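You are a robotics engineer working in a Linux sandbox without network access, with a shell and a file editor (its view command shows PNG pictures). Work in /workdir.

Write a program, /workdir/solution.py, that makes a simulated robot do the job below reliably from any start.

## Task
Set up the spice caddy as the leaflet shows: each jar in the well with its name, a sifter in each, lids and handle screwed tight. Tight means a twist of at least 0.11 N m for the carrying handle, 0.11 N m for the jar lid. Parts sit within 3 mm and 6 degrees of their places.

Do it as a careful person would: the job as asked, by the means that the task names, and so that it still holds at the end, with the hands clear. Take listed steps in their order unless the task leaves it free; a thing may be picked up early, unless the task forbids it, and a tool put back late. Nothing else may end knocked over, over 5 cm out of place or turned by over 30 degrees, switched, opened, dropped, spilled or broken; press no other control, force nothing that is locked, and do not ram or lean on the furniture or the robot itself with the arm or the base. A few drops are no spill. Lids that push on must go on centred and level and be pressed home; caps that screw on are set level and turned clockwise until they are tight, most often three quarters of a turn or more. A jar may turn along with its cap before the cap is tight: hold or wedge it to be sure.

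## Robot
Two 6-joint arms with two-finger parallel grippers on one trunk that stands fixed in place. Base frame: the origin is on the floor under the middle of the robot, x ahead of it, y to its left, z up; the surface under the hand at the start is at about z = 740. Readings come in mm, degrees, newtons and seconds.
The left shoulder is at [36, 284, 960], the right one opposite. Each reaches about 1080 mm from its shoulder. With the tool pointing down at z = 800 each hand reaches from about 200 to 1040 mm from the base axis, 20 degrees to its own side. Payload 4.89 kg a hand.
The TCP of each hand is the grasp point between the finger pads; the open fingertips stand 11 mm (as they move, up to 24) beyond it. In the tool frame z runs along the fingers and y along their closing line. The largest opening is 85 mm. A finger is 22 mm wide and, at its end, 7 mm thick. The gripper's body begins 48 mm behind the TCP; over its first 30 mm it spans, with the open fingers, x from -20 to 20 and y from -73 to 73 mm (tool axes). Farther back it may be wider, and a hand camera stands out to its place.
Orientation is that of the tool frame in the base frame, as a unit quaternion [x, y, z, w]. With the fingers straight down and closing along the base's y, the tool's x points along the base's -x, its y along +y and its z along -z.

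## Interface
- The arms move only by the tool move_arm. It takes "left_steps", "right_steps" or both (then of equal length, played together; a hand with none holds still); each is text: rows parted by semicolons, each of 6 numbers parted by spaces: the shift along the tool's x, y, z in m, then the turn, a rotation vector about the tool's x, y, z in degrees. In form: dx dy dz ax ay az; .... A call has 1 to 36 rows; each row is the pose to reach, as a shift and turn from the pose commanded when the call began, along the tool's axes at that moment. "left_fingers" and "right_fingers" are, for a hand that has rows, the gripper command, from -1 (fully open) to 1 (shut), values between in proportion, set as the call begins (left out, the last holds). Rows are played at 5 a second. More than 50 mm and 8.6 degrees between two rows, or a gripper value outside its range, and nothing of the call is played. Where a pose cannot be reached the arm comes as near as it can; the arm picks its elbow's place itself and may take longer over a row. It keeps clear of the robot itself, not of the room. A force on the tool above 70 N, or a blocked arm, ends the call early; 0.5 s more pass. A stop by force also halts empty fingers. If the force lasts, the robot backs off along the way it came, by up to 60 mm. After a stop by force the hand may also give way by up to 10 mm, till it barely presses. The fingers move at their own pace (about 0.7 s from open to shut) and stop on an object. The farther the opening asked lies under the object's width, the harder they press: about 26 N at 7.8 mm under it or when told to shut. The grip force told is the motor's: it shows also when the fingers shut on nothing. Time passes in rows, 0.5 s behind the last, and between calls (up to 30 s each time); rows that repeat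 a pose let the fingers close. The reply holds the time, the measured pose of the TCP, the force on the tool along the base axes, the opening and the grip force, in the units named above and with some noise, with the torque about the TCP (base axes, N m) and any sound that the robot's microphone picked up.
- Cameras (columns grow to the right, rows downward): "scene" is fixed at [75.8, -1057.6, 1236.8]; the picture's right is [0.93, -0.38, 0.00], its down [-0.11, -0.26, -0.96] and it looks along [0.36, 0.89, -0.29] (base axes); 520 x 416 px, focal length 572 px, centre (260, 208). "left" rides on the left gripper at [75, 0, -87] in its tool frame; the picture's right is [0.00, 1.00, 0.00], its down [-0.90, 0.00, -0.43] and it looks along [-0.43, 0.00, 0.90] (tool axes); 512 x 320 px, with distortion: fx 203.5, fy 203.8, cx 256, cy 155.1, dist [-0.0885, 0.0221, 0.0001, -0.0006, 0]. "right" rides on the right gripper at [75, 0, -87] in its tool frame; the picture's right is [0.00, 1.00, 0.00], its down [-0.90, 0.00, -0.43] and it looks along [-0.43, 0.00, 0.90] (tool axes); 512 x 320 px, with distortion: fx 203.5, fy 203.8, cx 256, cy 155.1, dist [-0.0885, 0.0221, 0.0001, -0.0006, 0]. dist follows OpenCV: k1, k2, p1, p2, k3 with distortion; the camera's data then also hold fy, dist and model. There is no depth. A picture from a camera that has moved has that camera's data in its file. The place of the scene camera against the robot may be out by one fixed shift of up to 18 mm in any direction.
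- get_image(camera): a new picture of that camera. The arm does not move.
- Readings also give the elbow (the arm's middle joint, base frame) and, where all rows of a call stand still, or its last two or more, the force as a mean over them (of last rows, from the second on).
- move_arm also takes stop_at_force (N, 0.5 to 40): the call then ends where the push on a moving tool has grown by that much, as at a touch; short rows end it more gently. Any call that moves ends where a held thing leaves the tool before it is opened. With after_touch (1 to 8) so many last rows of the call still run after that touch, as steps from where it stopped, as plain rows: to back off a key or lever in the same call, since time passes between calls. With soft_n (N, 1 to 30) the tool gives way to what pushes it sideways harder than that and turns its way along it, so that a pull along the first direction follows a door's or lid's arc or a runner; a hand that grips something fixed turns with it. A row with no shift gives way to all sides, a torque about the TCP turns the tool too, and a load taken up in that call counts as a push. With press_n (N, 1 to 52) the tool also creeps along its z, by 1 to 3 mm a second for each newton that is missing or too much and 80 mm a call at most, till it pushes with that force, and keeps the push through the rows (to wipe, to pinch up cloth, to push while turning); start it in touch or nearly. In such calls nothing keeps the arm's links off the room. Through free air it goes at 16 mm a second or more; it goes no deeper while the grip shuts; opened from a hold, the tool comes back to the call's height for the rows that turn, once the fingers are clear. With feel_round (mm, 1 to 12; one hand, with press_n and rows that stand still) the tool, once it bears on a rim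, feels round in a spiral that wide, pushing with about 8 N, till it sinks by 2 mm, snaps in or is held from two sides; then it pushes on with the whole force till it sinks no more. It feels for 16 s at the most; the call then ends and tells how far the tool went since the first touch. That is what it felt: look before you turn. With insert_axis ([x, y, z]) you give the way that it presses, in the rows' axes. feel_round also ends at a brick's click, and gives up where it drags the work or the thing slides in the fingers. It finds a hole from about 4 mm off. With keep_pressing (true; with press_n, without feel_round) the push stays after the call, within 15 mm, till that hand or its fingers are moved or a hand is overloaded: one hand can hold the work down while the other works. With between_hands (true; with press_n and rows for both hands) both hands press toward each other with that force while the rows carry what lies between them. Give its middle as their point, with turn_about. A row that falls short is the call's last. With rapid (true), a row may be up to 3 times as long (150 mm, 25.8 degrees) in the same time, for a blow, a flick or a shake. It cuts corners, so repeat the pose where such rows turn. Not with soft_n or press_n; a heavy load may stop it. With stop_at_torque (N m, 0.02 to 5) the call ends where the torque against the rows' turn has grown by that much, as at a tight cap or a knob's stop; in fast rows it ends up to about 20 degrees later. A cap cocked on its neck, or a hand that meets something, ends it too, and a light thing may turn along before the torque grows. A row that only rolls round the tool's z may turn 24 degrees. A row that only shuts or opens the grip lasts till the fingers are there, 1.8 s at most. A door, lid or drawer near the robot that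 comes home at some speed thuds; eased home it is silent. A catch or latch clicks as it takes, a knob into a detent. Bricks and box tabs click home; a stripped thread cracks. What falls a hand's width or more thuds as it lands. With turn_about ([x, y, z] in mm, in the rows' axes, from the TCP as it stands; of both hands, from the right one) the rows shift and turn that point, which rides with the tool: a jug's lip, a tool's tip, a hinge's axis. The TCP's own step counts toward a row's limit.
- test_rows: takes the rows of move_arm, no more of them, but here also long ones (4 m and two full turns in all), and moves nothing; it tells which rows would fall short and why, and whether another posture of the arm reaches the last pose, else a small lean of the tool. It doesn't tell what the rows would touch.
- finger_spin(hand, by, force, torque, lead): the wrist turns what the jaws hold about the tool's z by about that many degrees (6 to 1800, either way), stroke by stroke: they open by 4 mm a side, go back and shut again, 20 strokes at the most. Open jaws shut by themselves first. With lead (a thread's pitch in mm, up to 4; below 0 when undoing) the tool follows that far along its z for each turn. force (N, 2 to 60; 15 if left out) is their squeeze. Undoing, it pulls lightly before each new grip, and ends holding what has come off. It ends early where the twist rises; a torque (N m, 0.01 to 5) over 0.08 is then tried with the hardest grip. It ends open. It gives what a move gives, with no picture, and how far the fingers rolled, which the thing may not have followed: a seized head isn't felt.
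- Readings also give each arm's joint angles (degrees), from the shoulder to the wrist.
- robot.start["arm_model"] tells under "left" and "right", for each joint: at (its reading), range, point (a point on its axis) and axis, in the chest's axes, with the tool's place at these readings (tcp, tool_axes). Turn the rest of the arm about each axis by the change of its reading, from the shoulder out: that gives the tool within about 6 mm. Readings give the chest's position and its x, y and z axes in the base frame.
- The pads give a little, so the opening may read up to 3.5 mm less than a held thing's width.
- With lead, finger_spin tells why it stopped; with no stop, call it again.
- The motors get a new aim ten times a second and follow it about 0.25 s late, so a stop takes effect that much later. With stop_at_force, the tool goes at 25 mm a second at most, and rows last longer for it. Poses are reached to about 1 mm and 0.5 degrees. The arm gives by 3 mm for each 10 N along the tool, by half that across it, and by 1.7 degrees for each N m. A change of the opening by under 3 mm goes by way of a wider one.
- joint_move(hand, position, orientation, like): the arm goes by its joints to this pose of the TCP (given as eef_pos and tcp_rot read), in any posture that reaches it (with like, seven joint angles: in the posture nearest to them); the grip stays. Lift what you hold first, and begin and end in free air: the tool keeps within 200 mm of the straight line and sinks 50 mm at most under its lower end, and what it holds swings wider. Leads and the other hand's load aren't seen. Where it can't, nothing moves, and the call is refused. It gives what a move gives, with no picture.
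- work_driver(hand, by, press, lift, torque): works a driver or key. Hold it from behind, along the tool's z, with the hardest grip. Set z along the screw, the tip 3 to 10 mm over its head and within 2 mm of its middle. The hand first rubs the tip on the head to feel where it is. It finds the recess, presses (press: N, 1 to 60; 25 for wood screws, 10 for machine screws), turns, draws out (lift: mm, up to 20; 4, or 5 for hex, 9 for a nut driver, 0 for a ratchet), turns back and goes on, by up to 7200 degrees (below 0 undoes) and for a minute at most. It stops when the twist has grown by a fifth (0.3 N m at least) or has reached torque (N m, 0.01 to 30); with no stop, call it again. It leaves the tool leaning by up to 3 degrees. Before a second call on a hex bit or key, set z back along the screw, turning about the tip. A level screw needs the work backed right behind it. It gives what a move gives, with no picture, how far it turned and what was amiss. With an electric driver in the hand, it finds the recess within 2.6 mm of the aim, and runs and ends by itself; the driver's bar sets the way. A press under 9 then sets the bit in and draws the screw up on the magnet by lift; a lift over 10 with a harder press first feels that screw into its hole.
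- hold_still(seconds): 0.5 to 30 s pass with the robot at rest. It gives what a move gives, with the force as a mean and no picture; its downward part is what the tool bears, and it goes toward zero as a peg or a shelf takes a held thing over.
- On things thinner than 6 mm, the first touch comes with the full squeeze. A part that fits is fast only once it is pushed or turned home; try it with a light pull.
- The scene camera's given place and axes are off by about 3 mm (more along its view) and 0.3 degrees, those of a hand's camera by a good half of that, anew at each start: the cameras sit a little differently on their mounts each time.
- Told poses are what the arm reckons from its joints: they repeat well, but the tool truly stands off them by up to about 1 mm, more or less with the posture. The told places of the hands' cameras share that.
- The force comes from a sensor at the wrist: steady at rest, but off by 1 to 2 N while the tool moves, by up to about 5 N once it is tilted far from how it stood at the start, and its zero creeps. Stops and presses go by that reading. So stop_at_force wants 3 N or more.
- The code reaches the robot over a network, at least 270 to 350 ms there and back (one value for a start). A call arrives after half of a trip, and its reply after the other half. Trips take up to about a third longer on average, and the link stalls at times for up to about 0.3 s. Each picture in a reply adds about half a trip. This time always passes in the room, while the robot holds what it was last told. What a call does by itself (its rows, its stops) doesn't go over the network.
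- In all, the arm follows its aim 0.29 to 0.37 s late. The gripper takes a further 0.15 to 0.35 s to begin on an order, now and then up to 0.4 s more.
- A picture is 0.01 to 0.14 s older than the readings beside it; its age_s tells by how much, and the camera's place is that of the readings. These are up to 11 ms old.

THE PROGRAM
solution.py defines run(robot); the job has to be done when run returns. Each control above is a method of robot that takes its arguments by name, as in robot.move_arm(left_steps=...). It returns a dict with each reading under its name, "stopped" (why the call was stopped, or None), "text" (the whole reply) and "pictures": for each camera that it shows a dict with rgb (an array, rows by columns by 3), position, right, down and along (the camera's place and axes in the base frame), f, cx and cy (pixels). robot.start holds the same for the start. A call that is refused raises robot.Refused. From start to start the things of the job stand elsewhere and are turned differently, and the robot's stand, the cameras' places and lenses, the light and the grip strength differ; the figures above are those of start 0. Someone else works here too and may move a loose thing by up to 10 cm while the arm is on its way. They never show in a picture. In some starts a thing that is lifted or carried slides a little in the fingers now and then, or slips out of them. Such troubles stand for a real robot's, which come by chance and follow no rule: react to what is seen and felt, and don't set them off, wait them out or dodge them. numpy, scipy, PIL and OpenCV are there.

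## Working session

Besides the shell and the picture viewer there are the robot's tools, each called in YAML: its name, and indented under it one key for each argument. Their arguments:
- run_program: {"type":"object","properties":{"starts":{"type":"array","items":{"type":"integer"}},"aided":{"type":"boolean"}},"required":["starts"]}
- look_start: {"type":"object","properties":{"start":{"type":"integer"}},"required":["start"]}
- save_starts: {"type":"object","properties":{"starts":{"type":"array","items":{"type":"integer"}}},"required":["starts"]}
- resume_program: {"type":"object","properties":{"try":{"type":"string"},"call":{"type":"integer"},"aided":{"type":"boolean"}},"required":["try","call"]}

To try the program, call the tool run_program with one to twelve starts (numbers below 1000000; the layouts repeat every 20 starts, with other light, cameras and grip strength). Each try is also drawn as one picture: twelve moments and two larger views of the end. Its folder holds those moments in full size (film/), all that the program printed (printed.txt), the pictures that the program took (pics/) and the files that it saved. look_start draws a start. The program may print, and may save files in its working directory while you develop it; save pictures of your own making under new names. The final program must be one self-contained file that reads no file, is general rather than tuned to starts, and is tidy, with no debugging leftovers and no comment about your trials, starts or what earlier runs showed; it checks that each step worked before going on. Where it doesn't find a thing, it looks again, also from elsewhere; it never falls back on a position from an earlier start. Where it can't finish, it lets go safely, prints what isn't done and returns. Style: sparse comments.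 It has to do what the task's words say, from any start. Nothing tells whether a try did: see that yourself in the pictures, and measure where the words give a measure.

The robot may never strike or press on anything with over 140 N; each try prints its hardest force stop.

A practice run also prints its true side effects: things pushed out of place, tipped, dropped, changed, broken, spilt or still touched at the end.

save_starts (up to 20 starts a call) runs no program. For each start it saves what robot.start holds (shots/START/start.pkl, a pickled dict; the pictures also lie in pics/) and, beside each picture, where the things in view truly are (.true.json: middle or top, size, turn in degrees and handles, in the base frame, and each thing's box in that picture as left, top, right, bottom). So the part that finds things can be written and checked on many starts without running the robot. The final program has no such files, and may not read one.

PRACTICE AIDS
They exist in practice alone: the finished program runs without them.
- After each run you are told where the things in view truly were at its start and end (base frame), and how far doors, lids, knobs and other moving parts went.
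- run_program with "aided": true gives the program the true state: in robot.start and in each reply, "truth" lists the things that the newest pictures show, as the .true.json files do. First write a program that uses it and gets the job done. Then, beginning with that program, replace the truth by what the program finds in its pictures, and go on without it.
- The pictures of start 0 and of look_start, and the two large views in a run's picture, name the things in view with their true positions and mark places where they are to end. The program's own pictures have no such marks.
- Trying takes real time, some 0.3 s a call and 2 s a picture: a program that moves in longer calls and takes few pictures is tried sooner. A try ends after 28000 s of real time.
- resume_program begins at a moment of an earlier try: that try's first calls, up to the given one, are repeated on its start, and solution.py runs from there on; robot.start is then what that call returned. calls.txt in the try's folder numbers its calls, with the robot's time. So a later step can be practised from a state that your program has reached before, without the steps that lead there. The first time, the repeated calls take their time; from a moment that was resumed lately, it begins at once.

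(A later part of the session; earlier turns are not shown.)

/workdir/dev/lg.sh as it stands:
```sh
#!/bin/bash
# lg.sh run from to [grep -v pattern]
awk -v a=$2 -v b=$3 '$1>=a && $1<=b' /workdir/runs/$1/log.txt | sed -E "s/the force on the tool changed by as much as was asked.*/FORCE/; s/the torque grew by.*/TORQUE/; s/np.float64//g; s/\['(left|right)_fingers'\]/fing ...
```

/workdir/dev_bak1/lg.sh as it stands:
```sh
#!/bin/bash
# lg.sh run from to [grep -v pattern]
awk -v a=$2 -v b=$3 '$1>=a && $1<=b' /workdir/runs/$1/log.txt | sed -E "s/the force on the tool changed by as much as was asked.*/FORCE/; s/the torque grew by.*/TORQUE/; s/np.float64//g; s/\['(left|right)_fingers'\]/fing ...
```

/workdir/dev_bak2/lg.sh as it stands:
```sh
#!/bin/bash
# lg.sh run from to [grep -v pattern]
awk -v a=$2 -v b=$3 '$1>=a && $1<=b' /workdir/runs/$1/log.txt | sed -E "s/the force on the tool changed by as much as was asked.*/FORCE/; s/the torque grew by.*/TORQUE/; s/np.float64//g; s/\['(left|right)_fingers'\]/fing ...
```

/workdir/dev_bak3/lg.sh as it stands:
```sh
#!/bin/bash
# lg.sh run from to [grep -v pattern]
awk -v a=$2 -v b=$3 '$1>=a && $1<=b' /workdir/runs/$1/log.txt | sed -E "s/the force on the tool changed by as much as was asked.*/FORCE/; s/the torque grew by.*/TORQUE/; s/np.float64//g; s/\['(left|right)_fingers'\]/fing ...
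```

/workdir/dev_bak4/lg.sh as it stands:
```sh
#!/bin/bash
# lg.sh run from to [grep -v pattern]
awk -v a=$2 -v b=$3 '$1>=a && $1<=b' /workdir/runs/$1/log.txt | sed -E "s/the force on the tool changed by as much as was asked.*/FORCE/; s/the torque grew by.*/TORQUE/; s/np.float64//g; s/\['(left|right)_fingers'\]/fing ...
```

run_program:
  starts: [1,2,5,7,10,13,16,18]
  aided: true

```text
start 1: the program ran to its end; ended at 1272 s after 675 calls; force stops 0; side effects: none; picture: runs/025_start1/film.png
truly, at the start (base frame, mm): spice caddy middle [625.0, 75.0, 775.0], turned -90.0 degrees; paprika jar middle [657.0, 367.0, 802.0], turned -167.0 degrees; sifter insert middle [703.0, 427.0, 759.0], turned -101.0 degrees; chives jar middle [635.0, -131.0, 802.0], turned -127.0 degrees; sifter insert middle [770.0, 382.0, 759.0], turned -50.0 degrees; garlic jar middle [598.0, 287.0, 802.0], turned 18.0 degrees; sifter insert middle [614.0, 475.0, 747.0], turned 50.0 degrees; pepper jar middle [475.0, 44.0, 762.0], turned 168.0 degrees; sifter insert middle [790.0, 142.0, 759.0], turned 33.0 degrees; carrying handle middle [880.0, -191.0, 815.0], turned -66.0 degrees; jar lid middle [587.0, -308.0, 752.0], turned 135.0 degrees; jar lid middle [559.0, -197.0, 764.0], turned 178.0 degrees; jar lid middle [697.0, -298.0, 760.0], turned -147.0 degrees; jar lid middle [809.0, -94.0, 764.0], turned -97.0 degrees; short walnut board middle [685.0, 75.0, 752.0], turned -90.0 degrees; spice caddy leaflet middle [962.0, 71.0, 873.0], turned -90.0 degrees
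truly, at the end (base frame, mm): spice caddy middle [624.0, 72.0, 775.0], turned -90.0 degrees; paprika jar middle [624.0, 199.0, 812.0], turned -180.0 degrees; sifter insert middle [626.0, 20.0, 863.0], turned -46.0 degrees; chives jar middle [624.0, 124.0, 812.0], turned 90.0 degrees; sifter insert middle [482.0, 10.0, 747.0], turned 2.0 degrees; garlic jar middle [625.0, 20.0, 812.0], turned -180.0 degrees; sifter insert middle [759.0, 11.0, 759.0], turned 75.0 degrees; pepper jar middle [625.0, -54.0, 812.0], turned -89.0 degrees; sifter insert middle [636.0, -577.0, 747.0], turned -58.0 degrees; carrying handle middle [624.0, 72.0, 863.0], turned -75.0 degrees; jar lid middle [587.0, -308.0, 752.0], turned 135.0 degrees; jar lid middle [559.0, -197.0, 764.0], turned 178.0 degrees; jar lid middle [697.0, -299.0, 759.0], turned -148.0 degrees; jar lid middle [809.0, -94.0, 764.0], turned -97.0 degrees
Setback: the place of the garlic jar cannot be reached.
Setback: injected: rolled aside.
Setback: the sifter does not sit in its place.
Setback: the sifter is not where it was.
Setback: the sifter does not go in.
Setback: the sifter was not gripped squarely.
Setback: the sifter does not go in.
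Setback: the sifter slipped out of the fingers.
Not done: put a sifter in the garlic jar; put a sifter in the chives jar; put a sifter in the pepper jar; put a sifter in the paprika jar; set a lid on the garlic jar; set a lid on the pepper jar; tighten the lid of the garlic jar; tighten the lid of the pepper jar; set a lid on the chives jar; set a lid on the paprika jar; tighten the lid of the chives jar; tighten the lid of the paprika jar.

start 2: the program ran to its end; ended at 1384 s after 841 calls; force stops 0; side effects: none; picture: runs/025_start2/film.png
truly, at the start (base frame, mm): spice caddy middle [516.0, 30.0, 771.0], turned 19.0 degrees; paprika jar middle [780.0, 245.0, 802.0], turned 50.0 degrees; sifter insert middle [530.0, 340.0, 750.0], turned 159.0 degrees; chives jar middle [792.0, -184.0, 802.0], turned 164.0 degrees; sifter insert middle [608.0, 290.0, 759.0], turned 91.0 degrees; garlic jar middle [805.0, 171.0, 802.0], turned 1.0 degrees; sifter insert middle [756.0, 383.0, 759.0], turned -165.0 degrees; pepper jar middle [745.0, 70.0, 802.0], turned -90.0 degrees; sifter insert middle [626.0, 406.0, 747.0], turned -161.0 degrees; carrying handle middle [764.0, -5.0, 827.0], turned 109.0 degrees; jar lid middle [510.0, -259.0, 752.0], turned -130.0 degrees; jar lid middle [846.0, -255.0, 758.0], turned 23.0 degrees; jar lid middle [673.0, -366.0, 752.0], turned -2.0 degrees; jar lid middle [618.0, -299.0, 764.0], turned 26.0 degrees; short walnut board middle [685.0, 25.0, 752.0], turned -90.0 degrees
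truly, at the end (base frame, mm): spice caddy middle [513.0, 31.0, 771.0], turned 19.0 degrees; paprika jar middle [391.0, -10.0, 802.0], turned 20.0 degrees; sifter insert middle [621.0, -76.0, 759.0], turned 2.0 degrees; chives jar middle [462.0, 14.0, 805.0], turned -161.0 degrees; sifter insert middle [699.0, -621.0, 747.0], turned 16.0 degrees; garlic jar middle [559.0, 47.0, 810.0], turned 109.0 degrees; sifter insert middle [557.0, 48.0, 861.0], turned 39.0 degrees; pepper jar middle [629.0, 72.0, 813.0], turned -161.0 degrees; sifter insert middle [505.0, 153.0, 747.0], turned 70.0 degrees; carrying handle middle [509.0, 31.0, 859.0], turned -160.0 degrees; jar lid middle [510.0, -259.0, 752.0], turned -130.0 degrees; jar lid middle [847.0, -255.0, 758.0], turned 23.0 degrees; jar lid middle [673.0, -366.0, 752.0], turned -2.0 degrees; jar lid middle [618.0, -299.0, 764.0], turned 26.0 degrees
Setback: the handle does not sit in its place.
Setback: the place of the garlic jar cannot be reached.
Setback: injected: rolled aside.
Setback: the sifter does not sit in its place.
Setback: the sifter is not where it was.
Setback: the sifter does not go in.
Setback: the sifter does not go in.
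Setback: the sifter does not go in.
Setback: the sifter slipped out of the fingers.
Not done: put a sifter in the garlic jar; put a sifter in the chives jar; put a sifter in the pepper jar; put a sifter in the paprika jar; set a lid on the garlic jar; set a lid on the pepper jar; tighten the lid of the garlic jar; tighten the lid of the pepper jar; set a lid on the chives jar; set a lid on the paprika jar; tighten the lid of the chives jar; tighten the lid of the paprika jar.

start 5: the program ran to its end; ended at 1730 s after 1050 calls; force stops 0; side effects: none; picture: runs/025_start5/film.png
truly, at the start (base frame, mm): spice caddy middle [575.0, 75.0, 775.0], turned -90.0 degrees; paprika jar middle [740.0, -98.0, 802.0], turned -110.0 degrees; sifter insert middle [485.0, 110.0, 753.0], turned -59.0 degrees; chives jar middle [394.0, -229.0, 762.0], turned -103.0 degrees; sifter insert middle [485.0, 231.0, 753.0], turned -95.0 degrees; garlic jar middle [729.0, 290.0, 802.0], turned 134.0 degrees; sifter insert middle [567.0, 290.0, 759.0], turned 81.0 degrees; pepper jar middle [556.0, -173.0, 802.0], turned 176.0 degrees; sifter insert middle [647.0, 473.0, 747.0], turned 146.0 degrees; carrying handle middle [740.0, -362.0, 753.0], turned 177.0 degrees; jar lid middle [578.0, -305.0, 758.0], turned 178.0 degrees; jar lid middle [801.0, -215.0, 752.0], turned 143.0 degrees; jar lid middle [684.0, 71.0, 764.0], turned 70.0 degrees; jar lid middle [481.0, -31.0, 759.0], turned 23.0 degrees; short walnut board middle [635.0, 75.0, 752.0], turned -90.0 degrees; spice caddy leaflet middle [906.0, 141.0, 873.0], turned -93.0 degrees
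truly, at the end (base frame, mm): spice caddy middle [572.0, 75.0, 775.0], turned -91.0 degrees; paprika jar middle [573.0, 201.0, 812.0], turned -91.0 degrees; sifter insert middle [419.0, 69.0, 747.0], turned 139.0 degrees; chives jar middle [573.0, 127.0, 812.0], turned -91.0 degrees; sifter insert middle [699.0, -51.0, 759.0], turned -11.0 degrees; garlic jar middle [572.0, 23.0, 812.0], turned -91.0 degrees; sifter insert middle [486.0, -573.0, 747.0], turned -5.0 degrees; pepper jar middle [571.0, -51.0, 812.0], turned 178.0 degrees; sifter insert middle [573.0, 23.0, 863.0], turned 172.0 degrees; carrying handle middle [572.0, 75.0, 863.0], turned 122.0 degrees; jar lid middle [578.0, -305.0, 758.0], turned 178.0 degrees; jar lid middle [801.0, -215.0, 752.0], turned 143.0 degrees; jar lid middle [684.0, 71.0, 764.0], turned 69.0 degrees; jar lid middle [481.0, -31.0, 759.0], turned 23.0 degrees
Setback: the handle does not sit in its place.
Setback: the place of the garlic jar cannot be reached.
Setback: injected: rolled aside.
Setback: the sifter does not sit in its place.
Setback: the sifter does not go in.
Setback: the sifter does not go in.
Setback: the sifter does not go in.
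Setback: the sifter does not go in.
Setback: the sifter does not go in.
Not done: put a sifter in the garlic jar; put a sifter in the chives jar; put a sifter in the pepper jar; put a sifter in the paprika jar; set a lid on the garlic jar; set a lid on the pepper jar; tighten the lid of the garlic jar; tighten the lid of the pepper jar; set a lid on the chives jar; set a lid on the paprika jar; tighten the lid of the chives jar; tighten the lid of the paprika jar.

start 7: the program ran to its end; ended at 1933 s after 921 calls; force stops 0; side effects: none; picture: runs/025_start7/film.png
truly, at the start (base frame, mm): spice caddy middle [540.0, 51.0, 772.0], turned -146.0 degrees; paprika jar middle [922.0, -220.0, 762.0], turned -163.0 degrees; sifter insert middle [520.0, 232.0, 747.0], turned -145.0 degrees; chives jar middle [805.0, 98.0, 802.0], turned 117.0 degrees; sifter insert middle [677.0, 282.0, 759.0], turned 79.0 degrees; garlic jar middle [636.0, 500.0, 762.0], turned -90.0 degrees; sifter insert middle [533.0, 417.0, 753.0], turned -119.0 degrees; pepper jar middle [620.0, 273.0, 802.0], turned -178.0 degrees; sifter insert middle [536.0, 307.0, 754.0], turned 96.0 degrees; carrying handle middle [551.0, -110.0, 827.0], turned 111.0 degrees; jar lid middle [709.0, -301.0, 759.0], turned 80.0 degrees; jar lid middle [601.0, -175.0, 764.0], turned 159.0 degrees; jar lid middle [766.0, -226.0, 764.0], turned 144.0 degrees; jar lid middle [639.0, -251.0, 764.0], turned -174.0 degrees; short walnut board middle [685.0, 75.0, 752.0], turned -90.0 degrees; spice caddy leaflet middle [961.0, 28.0, 873.0], turned -90.0 degrees
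truly, at the end (base frame, mm): spice caddy middle [534.0, 52.0, 772.0], turned -146.0 degrees; paprika jar middle [635.0, 123.0, 814.0], turned -57.0 degrees; chives jar middle [574.0, 81.0, 811.0], turned -57.0 degrees; garlic jar middle [488.0, 22.0, 806.0], turned -146.0 degrees; pepper jar middle [428.0, -19.0, 802.0], turned 124.0 degrees; carrying handle middle [529.0, 52.0, 859.0], turned -169.0 degrees; jar lid middle [571.0, 81.0, 860.0], turned -103.0 degrees; jar lid middle [633.0, 123.0, 863.0], turned -39.0 degrees; jar lid middle [426.0, -19.0, 851.0], turned 21.0 degrees; jar lid middle [485.0, 22.0, 855.0], turned 120.0 degrees
Setback: the handle does not sit in its place.
Setback: the place of the garlic jar cannot be reached.
Setback: the paprika jar slipped out of the fingers.
Setback: injected: rolled aside.
Setback: the sifter does not sit in its place.
Setback: the sifter does not sit well in the fingers.
Setback: injected: rolled aside.
Setback: the lid does not sit in its place.
Setback: the lid could not be reached.
The spice caddy is set up.

start 10: the program ran to its end; ended at 1761 s after 1063 calls; force stops 0; side effects: none; picture: runs/025_start10/film.png
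truly, at the start (base frame, mm): spice caddy middle [625.0, -25.0, 775.0], turned -90.0 degrees; paprika jar middle [470.0, 117.0, 762.0], turned -9.0 degrees; sifter insert middle [765.0, 89.0, 759.0], turned 26.0 degrees; chives jar middle [466.0, 48.0, 762.0], turned -49.0 degrees; sifter insert middle [765.0, 232.0, 759.0], turned -148.0 degrees; garlic jar middle [794.0, -146.0, 802.0], turned 2.0 degrees; sifter insert middle [513.0, 152.0, 747.0], turned -142.0 degrees; pepper jar middle [645.0, 257.0, 802.0], turned -34.0 degrees; sifter insert middle [535.0, 218.0, 753.0], turned -118.0 degrees; carrying handle middle [464.0, -136.0, 753.0], turned 84.0 degrees; jar lid middle [553.0, -248.0, 764.0], turned 45.0 degrees; jar lid middle [521.0, -342.0, 752.0], turned -16.0 degrees; jar lid middle [652.0, -398.0, 760.0], turned -152.0 degrees; jar lid middle [841.0, -353.0, 759.0], turned -126.0 degrees; short walnut board middle [685.0, -25.0, 752.0], turned -90.0 degrees
truly, at the end (base frame, mm): spice caddy middle [625.0, -27.0, 775.0], turned -90.0 degrees; paprika jar middle [624.0, 100.0, 812.0], turned 90.0 degrees; sifter insert middle [759.0, -87.0, 759.0], turned 150.0 degrees; chives jar middle [624.0, 26.0, 812.0], turned 90.0 degrees; sifter insert middle [626.0, -78.0, 863.0], turned -76.0 degrees; garlic jar middle [626.0, -78.0, 812.0], turned -180.0 degrees; sifter insert middle [615.0, -671.0, 747.0], turned 156.0 degrees; pepper jar middle [626.0, -152.0, 812.0], turned 1.0 degrees; sifter insert middle [480.0, -88.0, 747.0], turned 49.0 degrees; carrying handle middle [625.0, -27.0, 863.0], turned 23.0 degrees; jar lid middle [554.0, -248.0, 764.0], turned 46.0 degrees; jar lid middle [521.0, -342.0, 752.0], turned -16.0 degrees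; jar lid middle [653.0, -399.0, 759.0], turned -154.0 degrees; jar lid middle [842.0, -353.0, 759.0], turned -126.0 degrees
Setback: the place of the garlic jar cannot be reached.
Setback: injected: rolled aside.
Setback: the sifter does not sit in its place.
Setback: the sifter does not go in.
Setback: the sifter does not go in.
Setback: the sifter does not go in.
Setback: the sifter does not go in.
Setback: the sifter does not go in.
Not done: put a sifter in the garlic jar; put a sifter in the chives jar; put a sifter in the pepper jar; put a sifter in the paprika jar; set a lid on the garlic jar; set a lid on the pepper jar; tighten the lid of the garlic jar; tighten the lid of the pepper jar; set a lid on the chives jar; set a lid on the paprika jar; tighten the lid of the chives jar; tighten the lid of the paprika jar.

start 13: the program ran to its end; ended at 1403 s after 737 calls; force stops 0; side effects: none; picture: runs/025_start13/film.png
truly, at the start (base frame, mm): spice caddy middle [486.0, 94.0, 772.0], turned 48.0 degrees; paprika jar middle [812.0, -172.0, 790.0], turned -46.0 degrees; sifter insert middle [694.0, 79.0, 759.0], turned 168.0 degrees; chives jar middle [684.0, 154.0, 802.0], turned -137.0 degrees; sifter insert middle [648.0, 347.0, 759.0], turned 132.0 degrees; garlic jar middle [670.0, 229.0, 802.0], turned -147.0 degrees; sifter insert middle [483.0, 394.0, 754.0], turned 52.0 degrees; pepper jar middle [748.0, 353.0, 802.0], turned -21.0 degrees; sifter insert middle [566.0, 426.0, 759.0], turned -156.0 degrees; carrying handle middle [599.0, -113.0, 827.0], turned -91.0 degrees; jar lid middle [487.0, -235.0, 759.0], turned 65.0 degrees; jar lid middle [687.0, -272.0, 758.0], turned 154.0 degrees; jar lid middle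 [746.0, -17.0, 764.0], turned 44.0 degrees; jar lid middle [538.0, -160.0, 764.0], turned -73.0 degrees; short walnut board middle [635.0, 107.0, 752.0], turned -89.0 degrees
truly, at the end (base frame, mm): spice caddy middle [486.0, 94.0, 772.0], turned 47.0 degrees; paprika jar middle [397.0, 2.0, 803.0], turned -133.0 degrees; sifter insert middle [745.0, -537.0, 747.0], turned 121.0 degrees; chives jar middle [448.0, 56.0, 806.0], turned -43.0 degrees; sifter insert middle [458.0, 174.0, 747.0], turned -17.0 degrees; garlic jar middle [518.0, 132.0, 811.0], turned 47.0 degrees; sifter insert middle [470.0, 405.0, 747.0], turned 55.0 degrees; pepper jar middle [568.0, 186.0, 814.0], turned -43.0 degrees; sifter insert middle [514.0, 133.0, 861.0], turned 125.0 degrees; carrying handle middle [480.0, 94.0, 859.0], turned -150.0 degrees; jar lid middle [486.0, -235.0, 759.0], turned 65.0 degrees; jar lid middle [687.0, -273.0, 758.0], turned 154.0 degrees; jar lid middle [746.0, -17.0, 764.0], turned 44.0 degrees; jar lid middle [538.0, -160.0, 764.0], turned -73.0 degrees
Setback: the place of the garlic jar cannot be reached.
Setback: the sifter was not gripped squarely.
Setback: injected: rolled aside.
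Setback: the sifter slipped out of the fingers.
Setback: the sifter does not sit in its place.
Setback: the sifter does not go in.
Setback: the sifter does not go in.
Setback: the sifter does not go in.
Setback: the sifter slipped out of the fingers.
Not done: put a sifter in the garlic jar; put a sifter in the chives jar; put a sifter in the pepper jar; put a sifter in the paprika jar; set a lid on the garlic jar; set a lid on the pepper jar; tighten the lid of the garlic jar; tighten the lid of the pepper jar; set a lid on the chives jar; set a lid on the paprika jar; tighten the lid of the chives jar; tighten the lid of the paprika jar.

start 16: the program ran to its end; ended at 1545 s after 772 calls; force stops 0; side effects: none; picture: runs/025_start16/film.png
truly, at the start (base frame, mm): spice caddy middle [475.0, 30.0, 771.0], turned 176.0 degrees; paprika jar middle [737.0, 90.0, 802.0], turned 79.0 degrees; sifter insert middle [695.0, 237.0, 759.0], turned 91.0 degrees; chives jar middle [546.0, -412.0, 790.0], turned 89.0 degrees; sifter insert middle [500.0, 214.0, 759.0], turned -115.0 degrees; garlic jar middle [701.0, 153.0, 802.0], turned -96.0 degrees; sifter insert middle [499.0, 344.0, 754.0], turned -132.0 degrees; pepper jar middle [461.0, -109.0, 790.0], turned 41.0 degrees; sifter insert middle [558.0, 125.0, 759.0], turned 34.0 degrees; carrying handle middle [816.0, -283.0, 815.0], turned 60.0 degrees; jar lid middle [571.0, -308.0, 764.0], turned 171.0 degrees; jar lid middle [696.0, -358.0, 764.0], turned 134.0 degrees; jar lid middle [699.0, -15.0, 764.0], turned 52.0 degrees; jar lid middle [608.0, -133.0, 764.0], turned 107.0 degrees; short walnut board middle [635.0, -25.0, 752.0], turned -90.0 degrees
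truly, at the end (base frame, mm): spice caddy middle [466.0, 28.0, 771.0], turned 177.0 degrees; paprika jar middle [589.0, 21.0, 814.0], turned -3.0 degrees; sifter insert middle [408.0, 25.0, 870.0], turned 72.0 degrees; chives jar middle [515.0, 25.0, 810.0], turned -93.0 degrees; sifter insert middle [602.0, -665.0, 747.0], turned 161.0 degrees; garlic jar middle [413.0, 31.0, 805.0], turned -3.0 degrees; sifter insert middle [473.0, 146.0, 747.0], turned 155.0 degrees; pepper jar middle [339.0, 35.0, 801.0], turned 87.0 degrees; sifter insert middle [410.0, 32.0, 856.0], turned 55.0 degrees; carrying handle middle [461.0, 28.0, 859.0], turned 79.0 degrees; jar lid middle [572.0, -308.0, 764.0], turned 171.0 degrees; jar lid middle [697.0, -358.0, 764.0], turned 134.0 degrees; jar lid middle [700.0, -15.0, 764.0], turned 52.0 degrees; jar lid middle [609.0, -133.0, 764.0], turned 107.0 degrees
Setback: the handle does not sit in its place.
Setback: the place of the garlic jar cannot be reached.
Setback: injected: rolled aside.
Setback: the sifter does not sit in its place.
Setback: the sifter slipped out of the fingers.
Setback: the sifter does not go in.
Setback: the sifter slipped out of the fingers.
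Setback: the sifter does not go in.
Setback: the sifter slipped out of the fingers.
Not done: put a sifter in the garlic jar; put a sifter in the chives jar; put a sifter in the pepper jar; put a sifter in the paprika jar; set a lid on the garlic jar; set a lid on the pepper jar; tighten the lid of the garlic jar; tighten the lid of the pepper jar; set a lid on the chives jar; set a lid on the paprika jar; tighten the lid of the chives jar; tighten the lid of the paprika jar.

start 18: the program ran to its end; ended at 1800 s after 913 calls; force stops 0; side effects: none; picture: runs/025_start18/film.png
truly, at the start (base frame, mm): spice caddy middle [675.0, 125.0, 775.0], turned -90.0 degrees; paprika jar middle [854.0, -71.0, 802.0], turned 133.0 degrees; sifter insert middle [757.0, 130.0, 759.0], turned 98.0 degrees; chives jar middle [821.0, 146.0, 802.0], turned -9.0 degrees; sifter insert middle [843.0, 394.0, 759.0], turned -156.0 degrees; garlic jar middle [502.0, 402.0, 762.0], turned 176.0 degrees; sifter insert middle [635.0, 510.0, 747.0], turned -151.0 degrees; pepper jar middle [786.0, 223.0, 802.0], turned 71.0 degrees; sifter insert middle [627.0, 426.0, 759.0], turned 29.0 degrees; carrying handle middle [687.0, -68.0, 827.0], turned 96.0 degrees; jar lid middle [564.0, -40.0, 752.0], turned -174.0 degrees; jar lid middle [577.0, -178.0, 758.0], turned 40.0 degrees; jar lid middle [782.0, 39.0, 764.0], turned -167.0 degrees; jar lid middle [768.0, -205.0, 764.0], turned -136.0 degrees; short walnut board middle [735.0, 125.0, 752.0], turned -90.0 degrees
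truly, at the end (base frame, mm): spice caddy middle [675.0, 124.0, 775.0], turned -90.0 degrees; paprika jar middle [676.0, 250.0, 812.0], turned 180.0 degrees; sifter insert middle [799.0, -78.0, 759.0], turned 8.0 degrees; chives jar middle [675.0, 175.0, 812.0], turned -91.0 degrees; sifter insert middle [676.0, 72.0, 863.0], turned -101.0 degrees; garlic jar middle [675.0, 72.0, 812.0], turned 90.0 degrees; sifter insert middle [834.0, -518.0, 747.0], turned 153.0 degrees; pepper jar middle [674.0, -2.0, 812.0], turned 90.0 degrees; sifter insert middle [518.0, 81.0, 747.0], turned 101.0 degrees; carrying handle middle [675.0, 124.0, 863.0], turned 72.0 degrees; jar lid middle [564.0, -40.0, 752.0], turned -174.0 degrees; jar lid middle [577.0, -178.0, 758.0], turned 40.0 degrees; jar lid middle [783.0, 39.0, 764.0], turned -167.0 degrees; jar lid middle [769.0, -205.0, 764.0], turned -136.0 degrees
Setback: the fingers met something on the way to the garlic jar.
Setback: the place of the garlic jar cannot be reached.
Setback: injected: rolled aside.
Setback: the sifter does not sit in its place.
Setback: the sifter does not stay in one place.
Setback: the sifter does not stay in one place.
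Setback: the sifter does not go in.
Setback: the sifter does not go in.
Setback: the sifter does not go in.
Not done: put a sifter in the garlic jar; put a sifter in the chives jar; put a sifter in the pepper jar; put a sifter in the paprika jar; set a lid on the garlic jar; set a lid on the pepper jar; tighten the lid of the garlic jar; tighten the lid of the pepper jar; set a lid on the chives jar; set a lid on the paprika jar; tighten the lid of the chives jar; tighten the lid of the paprika jar.
```

```bash
cd /workdir; for s in 10 2; do t=$(grep "sifter does not sit in" runs/025_start$s/log.txt | head -1 | awk '{print $1}'); echo == $s $t; dev/lg.sh 025_start$s $((t-4)) $((t+60)) "fing|force|pic " 170 | head -34; done; grep -h -A1 "caught?" runs/025_*/log.txt | grep -v "^--" | paste - - | sed -E 's/ +/ /g; s/\[ /[/g' | awk '{split($0,a,"err "); split(a[2],b,"]"); n=split(b[1],c," "); k=($3=="sifter"||$3=="lid"||$3=="handle")?$3:"jar"; s=(k=="jar")?$5:$4; f=(k=="jar")?$6:$5; key=k" "(c[3]<-8?"up":"stays"); d=f-s; N[key]++; if(!(key in lo)||d<lo[key])lo[key]=d; if(!(key in hi)||d>hi[key])hi[key]=d} END{for(k in N) print k,N[k],lo[k],hi[k]}'
```

```text
== 10 813
 810 insert sifter [-0.6 0.0 0.0] short -3.7
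 813 track_caddy [0.2 0.0 1.9] [0.1 -0.2 -0.0] 0.60 788
 813 seated sifter [-0.1 0.6 -0.0] [-0.0 0.0 0.0] 0.72
 813 TRUE seated sifter [626.0, -78.0, 863.0] err [0.4 -0.3 0.9] tilt 0.4/0 yaw 70.3/-77
 813 INJECT blind
 813 SETBACK the sifter does not sit in its place
 813 STEP put a sifter in the garlic jar
 829 track_caddy [-0.6 -0.2 -0.2] [0.2 -0.2 -0.1] 0.70 3903
 829 seated sifter [1.0 -3.2 -0.0] [0.0 0.0 0.0] 0.03
 829 TRUE seated sifter [626.0, -78.0, 863.0] err [-4.0 -75.9 0.4] tilt 0.1/0 yaw -89.7/-77
 829 seated sifter [-1.7 -4.0 -0.0] [0.0 0.0 0.0] -0.02
 829 TRUE seated sifter [626.0, -78.0, 863.0] err [-4.7 -73.2 0.4] tilt 0.1/0 yaw -89.7/-77
 829 seated sifter [0.3 -4.0 -0.0] [0.0 0.0 0.0] 0.09
 829 TRUE seated sifter [626.0, -78.0, 863.0] err [-4.7 -75.2 0.4] tilt 0.1/0 yaw -89.7/-77
 829 seated sifter [0.3 0.5 -0.0] [0.0 0.0 0.0] 0.27
 829 TRUE seated sifter [626.0, -78.0, 863.0] err [-0.6 -1.1 0.5] tilt 0.1/0 yaw -89.7/-77
 829 seated sifter [-0.5 0.8 -0.0] [0.0 0.0 0.0] 0.42
 829 TRUE seated sifter [626.0, -78.0, 863.0] err [-0.3 -0.4 0.5] tilt 0.1/0 yaw -89.7/-77
 829 seated sifter [-0.2 1.3 -0.0] [0.0 0.0 0.0] 0.28
 829 TRUE seated sifter [626.0, -78.0, 863.0] err [0.2 -0.6 0.5] tilt 0.1/0 yaw -89.7/-77
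 829 seated sifter [3.2 -3.2 -0.0] [0.0 0.0 0.0] 0.04
 829 TRUE seated sifter [626.0, -78.0, 863.0] err [-4.9 99.8 0.7] tilt 0.1/0 yaw -89.7/-77
 829 seated sifter [3.7 -3.5 -0.0] [0.0 0.0 0.0] -0.02
 829 TRUE seated sifter [626.0, -78.0, 863.0] err [-5.1 99.3 0.7] tilt 0.1/0 yaw -89.7/-77
 829 seated sifter [-5.0 1.0 -0.0] [0.0 0.0 0.0] 0.04
 829 TRUE seated sifter [626.0, -78.0, 863.0] err [-0.7 108.1 0.7] tilt 0.1/0 yaw -89.7/-77
 829 seated sifter [5.0 -5.0 -0.0] [0.0 0.0 0.0] 0.04
 829 TRUE seated sifter [626.0, -78.0, 863.0] err [-7.0 172.1 0.8] tilt 0.1/0 yaw -89.7/-77
 829 seated sifter [-0.0 -2.0 -0.0] [0.0 0.0 0.0] 0.04
 829 TRUE seated sifter [626.0, -78.0, 863.0] err [-4.0 177.1 0.8] tilt 0.1/0 yaw -89.7/-77
 829 seated sifter [4.7 -3.7 0.0] [0.0 0.0 0.0] 0.02
 829 TRUE seated sifter [626.0, -78.0, 863.0] err [-5.7 172.3 0.8] tilt 0.1/0 yaw -89.7/-77
 829 locate sifter 0.10 0.02 False [-0.9 -0.3 0.1 590.7 -127.0 776.0]
 829 STEP put a sifter in the garlic jar
== 2 682
 678 track_caddy [0.3 -0.6 -0.6] [0.2 -0.1 0.5] 0.54 519
 678 rocked -5.2 0.4
 678 insert sifter [-0.6 0.0 0.0] short -5.2
 682 track_caddy [0.3 -0.3 -0.2] [0.0 -0.2 0.3] 0.57 767
 682 seated sifter [0.3 -0.1 -0.0] [-0.0 -0.0 0.0] 0.72
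 682 TRUE seated sifter [558.0, 47.0, 861.0] err [-1.9 -0.7 0.6] tilt 3.1/3 yaw -140.8/40
 682 INJECT blind
 682 SETBACK the sifter does not sit in its place
 682 STEP put a sifter in the garlic jar
 694 track_caddy [1.1 -0.1 -0.9] [-0.3 0.4 -0.1] 0.57 3071
 694 seated sifter [-5.0 -0.5 -0.0] [0.0 0.0 0.0] 0.05
 694 TRUE seated sifter [558.0, 47.0, 861.0] err [64.6 21.7 2.3] tilt 2.7/3 yaw 19.1/40
 694 seated sifter [-5.0 5.0 -0.0] [0.0 0.0 0.0] 0.03
 694 TRUE seated sifter [558.0, 47.0, 861.0] err [62.8 26.9 2.2] tilt 2.7/3 yaw 19.1/40
 694 seated sifter [-5.0 -3.5 0.0] [0.0 0.0 0.0] -0.01
 694 TRUE seated sifter [558.0, 47.0, 861.0] err [65.6 18.9 2.3] tilt 2.7/3 yaw 19.1/40
 694 seated sifter [-0.7 -0.2 -0.0] [0.0 0.0 0.0] 0.21
 694 TRUE seated sifter [558.0, 47.0, 861.0] err [-1.3 -0.8 -0.7] tilt 2.7/3 yaw 19.1/40
 694 seated sifter [-0.5 -1.0 -0.0] [0.0 0.0 0.0] 0.31
 694 TRUE seated sifter [558.0, 47.0, 861.0] err [-0.8 -1.5 -0.7] tilt 2.7/3 yaw 19.1/40
 694 seated sifter [-0.5 -0.3 -0.0] [0.0 0.0 0.0] 0.31
 694 TRUE seated sifter [558.0, 47.0, 861.0] err [-1.1 -0.8 -0.7] tilt 2.7/3 yaw 19.1/40
 694 STEP put a sifter in the garlic jar
 694 plan_pick sifter left -29 61.0 tilt 3
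 700 track sifter [0.2 -1.0 0.0] 0.00
 700 search sifter [-9.7 29.4 -91.1] 0.04
 707 track_caddy [0.1 0.0 0.1] [-0.0 -0.0 -0.0] 0.57 3065
 707 seated sifter [-5.0 -1.5 -0.0] [0.0 0.0 0.0] 0.05
 707 TRUE seated sifter [558.0, 47.0, 861.0] err [65.0 20.8 2.4] tilt 2.7/3 yaw 19.1/40
 707 seated sifter [-5.0 5.0 -0.0] [0.0 0.0 0.0] 0.07
 707 TRUE seated sifter [558.0, 47.0, 861.0] err [62.9 27.0 2.3] tilt 2.7/3 yaw 19.1/40
 707 seated sifter [-5.0 1.0 -0.0] [0.0 0.0 0.0] 0.04
 707 TRUE seated sifter [558.0, 47.0, 861.0] err [64.2 23.2 2.4] tilt 2.7/3 yaw 19.1/40
 707 seated sifter [-0.5 -0.2 -0.0] [0.0 0.0 0.0] 0.23
jar stays 97 -0.48 -0.22
sifter stays 665 -0.29 -0.04
lid stays 16 -0.18 -0.12
handle stays 72 -0.46 -0.01
```

```bash
cd /workdir; for s in 7 2 10; do grep -E "INJECT|insert |caught|TRUE host" runs/025_start$s/log.txt | sed -E 's/ +/ /g; s/\[ /[/g' | grep -A3 -E "INJECT slide (handle|lid|sifter 5)" | cut -c1-120; done; t=$(grep "INJECT aside lid" runs/025_start7/log.txt | awk '{print $1}'); dev/lg.sh 025_start7 700 1933 "fing|force|pic |torque|turned|track_caddy|TRUE (hover|held|seated|aim|host|screwed)|seated|plan_place|grip |insert|caught|rocked|aim|press" 150 | head -120
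```

```text
 53 INJECT slide handle 6
 58 insert handle [-0.6 0.0 0.0] short 3.9
 62 INJECT blind
 106 insert handle [-0.6 0.0 0.0] short -1.4
--
 854 INJECT slide sifter 5
 859 insert sifter [-0.6 0.0 0.0] short 4.7
 861 caught? sifter 0.65 0.48
 861 TRUE host garlic jar [491.0, 22.0, 806.0] err [0.8 -0.4 0.3] tilt 3.1/3 yaw 34.8/-145
--
 1264 INJECT slide lid 6
 1270 insert lid [-0.6 0.0 0.0] short 12.2
 1272 caught? lid 0.43 0.26
 1272 TRUE host garlic jar [491.0, 21.0, 806.0] err [-0.1 0.6 0.6] tilt 2.8/3 yaw 34.9/-146
--
 1394 INJECT slide lid -8
 1401 insert lid [-0.6 0.0 0.0] short -7.4
 1581 INJECT slide lid 4
 1594 insert lid [-0.6 0.0 0.0] short 11.9
 1596 caught? lid 0.46 0.30
 1596 TRUE host chives jar [574.0, 81.0, 811.0] err [0.8 -0.9 0.1] tilt 4.2/3 yaw -145.5/-56
 52 INJECT slide handle 6
 57 insert handle [-0.6 0.0 0.0] short 5.7
 59 caught? handle 0.75 0.61
 59 TRUE host caddy [515.0, 30.0, 771.0] err [1.0 1.3 1.9] tilt 2.6/3 yaw 19.1/19
--
 602 INJECT slide sifter 5
 607 insert sifter [-0.6 0.0 0.0] short 4.5
 609 caught? sifter 0.66 0.42
 609 TRUE host garlic jar [560.0, 48.0, 810.0] err [-1.9 -1.2 0.9] tilt 2.7/3 yaw -161.1/109
 87 INJECT slide handle 6
 92 insert handle [-0.6 0.0 0.0] short 5.6
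 94 caught? handle 0.75 0.72
 94 TRUE host caddy [625.0, -25.0, 775.0] err [-0.1 -0.7 1.8] tilt 0.1/0 yaw -90.2/-90
--
 732 INJECT slide sifter 5
 737 insert sifter [-0.6 0.0 0.0] short 4.8
 739 caught? sifter 0.67 0.43
 739 TRUE host garlic jar [625.0, -78.0, 812.0] err [0.2 -0.4 0.8] tilt 0.2/0 yaw 90.4/-180
 754 STEP put a sifter in the garlic jar
 760 plan_pick sifter left -62 61.0 tilt 0
 766 track sifter [0.4 0.5 0.0] 0.36
 766 TRUE pick sifter [677.0, 283.0, 759.0] err [0.3 -1.2 -0.0] tilt 0.0/0 yaw -0.0/79
 766 side sifter 0.42
 783 put_aside sifter [620.0 252.0 759.0] [-0.0 -0.0 1.0] left 5.4
 791 plan_pick sifter right -37 61.0 tilt 0
 799 track sifter [-0.9 0.7 0.0] 0.34
 799 TRUE pick sifter [619.0, 253.0, 759.0] err [0.1 -0.3 0.0] tilt 0.0/0 yaw 0.0/79
 799 side sifter 0.44
 815 INJECT aside sifter [577.8 -575.4 790.0]
 818 SETBACK injected: rolled aside
 818 STEP put a sifter in the garlic jar
 832 locate sifter 0.10 0.06 False [-0.6 -0.7 0.3 528.1 238.2 745.7]
 832 STEP put a sifter in the garlic jar
 832 plan_pick sifter left -53 61.0 tilt 0
 841 track sifter [0.3 -0.0 0.0] 0.35
 841 TRUE pick sifter [520.0, 232.0, 747.0] err [0.1 -0.8 0.0] tilt 0.0/0 yaw 0.0/-145
 841 side sifter 0.47
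 854 INJECT slide sifter 5
 930 INJECT slide sifter -6
 939 INJECT blind
 939 SETBACK the sifter does not sit in its place
 939 STEP put a sifter in the garlic jar
 949 locate sifter 0.10 0.27 False [-0.5 0.1 0.9 490.3 20.5 861.7]
 949 TRUE inspect sifter [489.0, 22.0, 860.0] err [1.3 -1.5 1.7] tilt 30.8/19 yaw 153.6/-129
 949 STEP put a sifter in the garlic jar
 959 plan_pick sifter right -29 61.0 tilt 31
 965 track sifter [0.7 0.1 0.0] 0.18
 965 TRUE pick sifter [489.0, 22.0, 860.0] err [2.0 -1.4 1.7] tilt 30.8/19 yaw 154.1/-129
 965 side sifter 0.22
 976 STEP put a sifter in the garlic jar
 994 put_aside sifter [440.0 152.0 747.0] [0.0 -0.0 1.0] left 7.6
 1010 locate sifter 0.48 0.50 [-0.0 0.0 1.0 441.3 152.9 747.0] [-0.2 -0.1 1.0 442.2 153.5 748.1]
 1010 TRUE inspect sifter [441.0, 154.0, 747.0] err [0.3 -1.1 -0.0] tilt 0.0/0 yaw 40.0/-82
 1010 STEP put a sifter in the garlic jar
 1010 plan_pick sifter left -62 61.0 tilt 31
 1021 track sifter [-0.7 0.4 -0.6] 0.38
 1021 TRUE pick sifter [532.0, 418.0, 753.0] err [0.5 -1.6 0.1] tilt 30.0/31 yaw 1.3/-120
 1021 side sifter 0.46
 1035 INJECT offset
 1044 STEP put a sifter in the chives jar
 1044 plan_pick sifter left -62 61.0 tilt 37
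 1052 track sifter [-1.8 0.4 -0.4] 0.39
 1052 TRUE pick sifter [535.0, 308.0, 753.0] err [-0.1 -1.1 0.7] tilt 35.1/36 yaw 0.1/99
 1052 side sifter 0.45
 1074 STEP put a sifter in the pepper jar
 1074 plan_pick sifter left -61 61.0 tilt 0
 1081 track sifter [-0.4 -0.0 -0.0] 0.34
 1081 TRUE pick sifter [441.0, 154.0, 747.0] err [-0.1 -1.1 -0.0] tilt 0.0/0 yaw 40.0/-82
 1081 side sifter 0.48
 1101 STEP put a sifter in the paprika jar
 1123 find_caddy [535.1 50.8 783.7] 0.51 8107
 1123 found [('caddy', [535, 51, 784], 3), ('lid', [710, -301, 757], 18), ('lid', [639, -251, 764], 0), ('lid', [767, -226, 764], 0), ('lid', [602, -1
 1158 find_caddy [535.3 50.5 783.7] 0.49 6947
 1158 found [('caddy', [535, 50, 784], 4), ('lid', [601, -175, 764], 0), ('lid', [766, -225, 764], 0), ('lid', [640, -251, 764], 0), ('lid', [709, -30
 1183 locate sifter 0.45 0.46 [-0.0 0.0 1.0 575.0 -578.4 747.0] [-0.0 0.0 1.0 575.0 -578.4 747.5]
 1183 TRUE inspect sifter [575.0, -578.0, 747.0] err [0.0 -0.4 -0.0] tilt 0.0/0 yaw -0.0/2
 1183 STEP put a sifter in the paprika jar
 1183 plan_pick sifter right -62 61.0 tilt 0
 1191 track sifter [0.0 0.0 -0.0] 0.30
 1191 TRUE pick sifter [575.0, -578.0, 747.0] err [0.0 -0.4 -0.0] tilt 0.0/0 yaw -0.0/2
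 1191 side sifter 0.41
 1205 INJECT offset
 1215 STEP set a lid on the garlic jar
 1215 plan_pick lid right -62 70.0 tilt 0
 1221 track lid [0.4 -0.5 -0.0] 0.32
 1221 TRUE pick lid [601.0, -174.0, 764.0] err [0.7 -1.0 -0.0] tilt 0.0/0 yaw -0.0/159
 1221 side lid 0.32
 1233 INJECT aside lid [499.3 -564.7 790.0]
 1235 SETBACK injected: rolled aside
 1235 STEP set a lid on the garlic jar
 1245 locate lid 0.12 -0.00 False [0.2 0.0 -1.0 565.3 -236.1 748.8]
 1245 STEP set a lid on the garlic jar
 1245 plan_pick lid right -62 70.0 tilt 0
 1252 track lid [-0.4 0.1 -0.0] 0.35
 1252 TRUE pick lid [639.0, -250.0, 764.0] err [0.5 -0.7 -0.0] tilt 0.0/0 yaw -0.0/-174
 1252 side lid 0.35
 1264 INJECT slide lid 6
 1299 INJECT blind
 1299 SETBACK the lid does not sit in its place
 1299 STEP set a lid on the garlic jar
 1315 locate lid 0.36 0.09 [-0.0 0.0 1.0 486.1 21.3 859.2] [0.2 -0.9 -0.3 489.0 20.0 858.1]
 1315 TRUE inspect lid [486.0, 22.0, 858.0] err [0.1 -0.7 1.2] tilt 2.9/3 yaw 34.6/-139
 1315 STEP set a lid on the garlic jar
 1326 plan_pick lid right -33 70.0 tilt 3
 1332 track lid [-0.4 0.7 -0.0] 0.06
 1332 TRUE pick lid [486.0, 22.0, 858.0] err [-0.3 -0.0 1.2] tilt 2.9/3 yaw 34.3/-139
 1332 side lid 0.99
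 1332 SETBACK the lid could not be reached
 1332 STEP set a lid on the garlic jar
 1369 STEP set a lid on the pepper jar
 1375 plan_pick lid right -62 70.0 tilt 0
 1381 track lid [0.1 -0.4 -0.0] 0.33
 1381 TRUE pick lid [766.0, -225.0, 764.0] err [0.4 -0.8 -0.0] tilt 0.0/0 yaw -0.0/144
 1381 side lid 0.17
 1394 INJECT slide lid -8
 1405 STEP tighten the lid of the garlic jar
 1405 plan_hold clear 42.5 right turns
 1432 screw lid right -40 40
 1508 screw lid right -165 165
 1558 STEP set a lid on the chives jar
 1562 plan_pick lid right -59 70.0 tilt 23
 1568 track lid [-0.2 -1.8 -0.7] 0.30
 1568 TRUE pick lid [710.0, -301.0, 759.0] err [-0.8 -0.6 1.4] tilt 15.5/20 yaw -0.2/79
 1568 side lid 0.04
 1581 INJECT slide lid 4
 1675 STEP set a lid on the paprika jar
 1702 find_caddy [533.6 51.3 783.7] 0.52 6981
 1702 found [('caddy', [534, 51, 784], 3)] missing ['lid']
 1731 find_caddy [534.0 51.0 783.7] 0.50 6333
 1731 found [('caddy', [534, 51, 784], 3)] missing ['lid']
 1749 locate lid 0.35 0.34 [-0.0 -0.0 1.0 500.0 -563.6 752.0] [-0.2 0.0 1.0 496.8 -562.7 758.9]
 1749 TRUE inspect lid [500.0, -563.0, 753.0] err [0.0 -0.6 -1.0] tilt 0.0/0 yaw -0.4/118
 1749 STEP set a lid on the paprika jar
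 1749 plan_pick lid right -62 70.0 tilt 0
 1756 track lid [0.5 -0.3 -0.0] 0.41
 1756 TRUE pick lid [500.0, -563.0, 753.0] err [0.5 -0.9 -1.0] tilt 0.0/0 yaw -0.4/118
 1756 side lid 0.09
 1781 STEP tighten the lid of the chives jar
```

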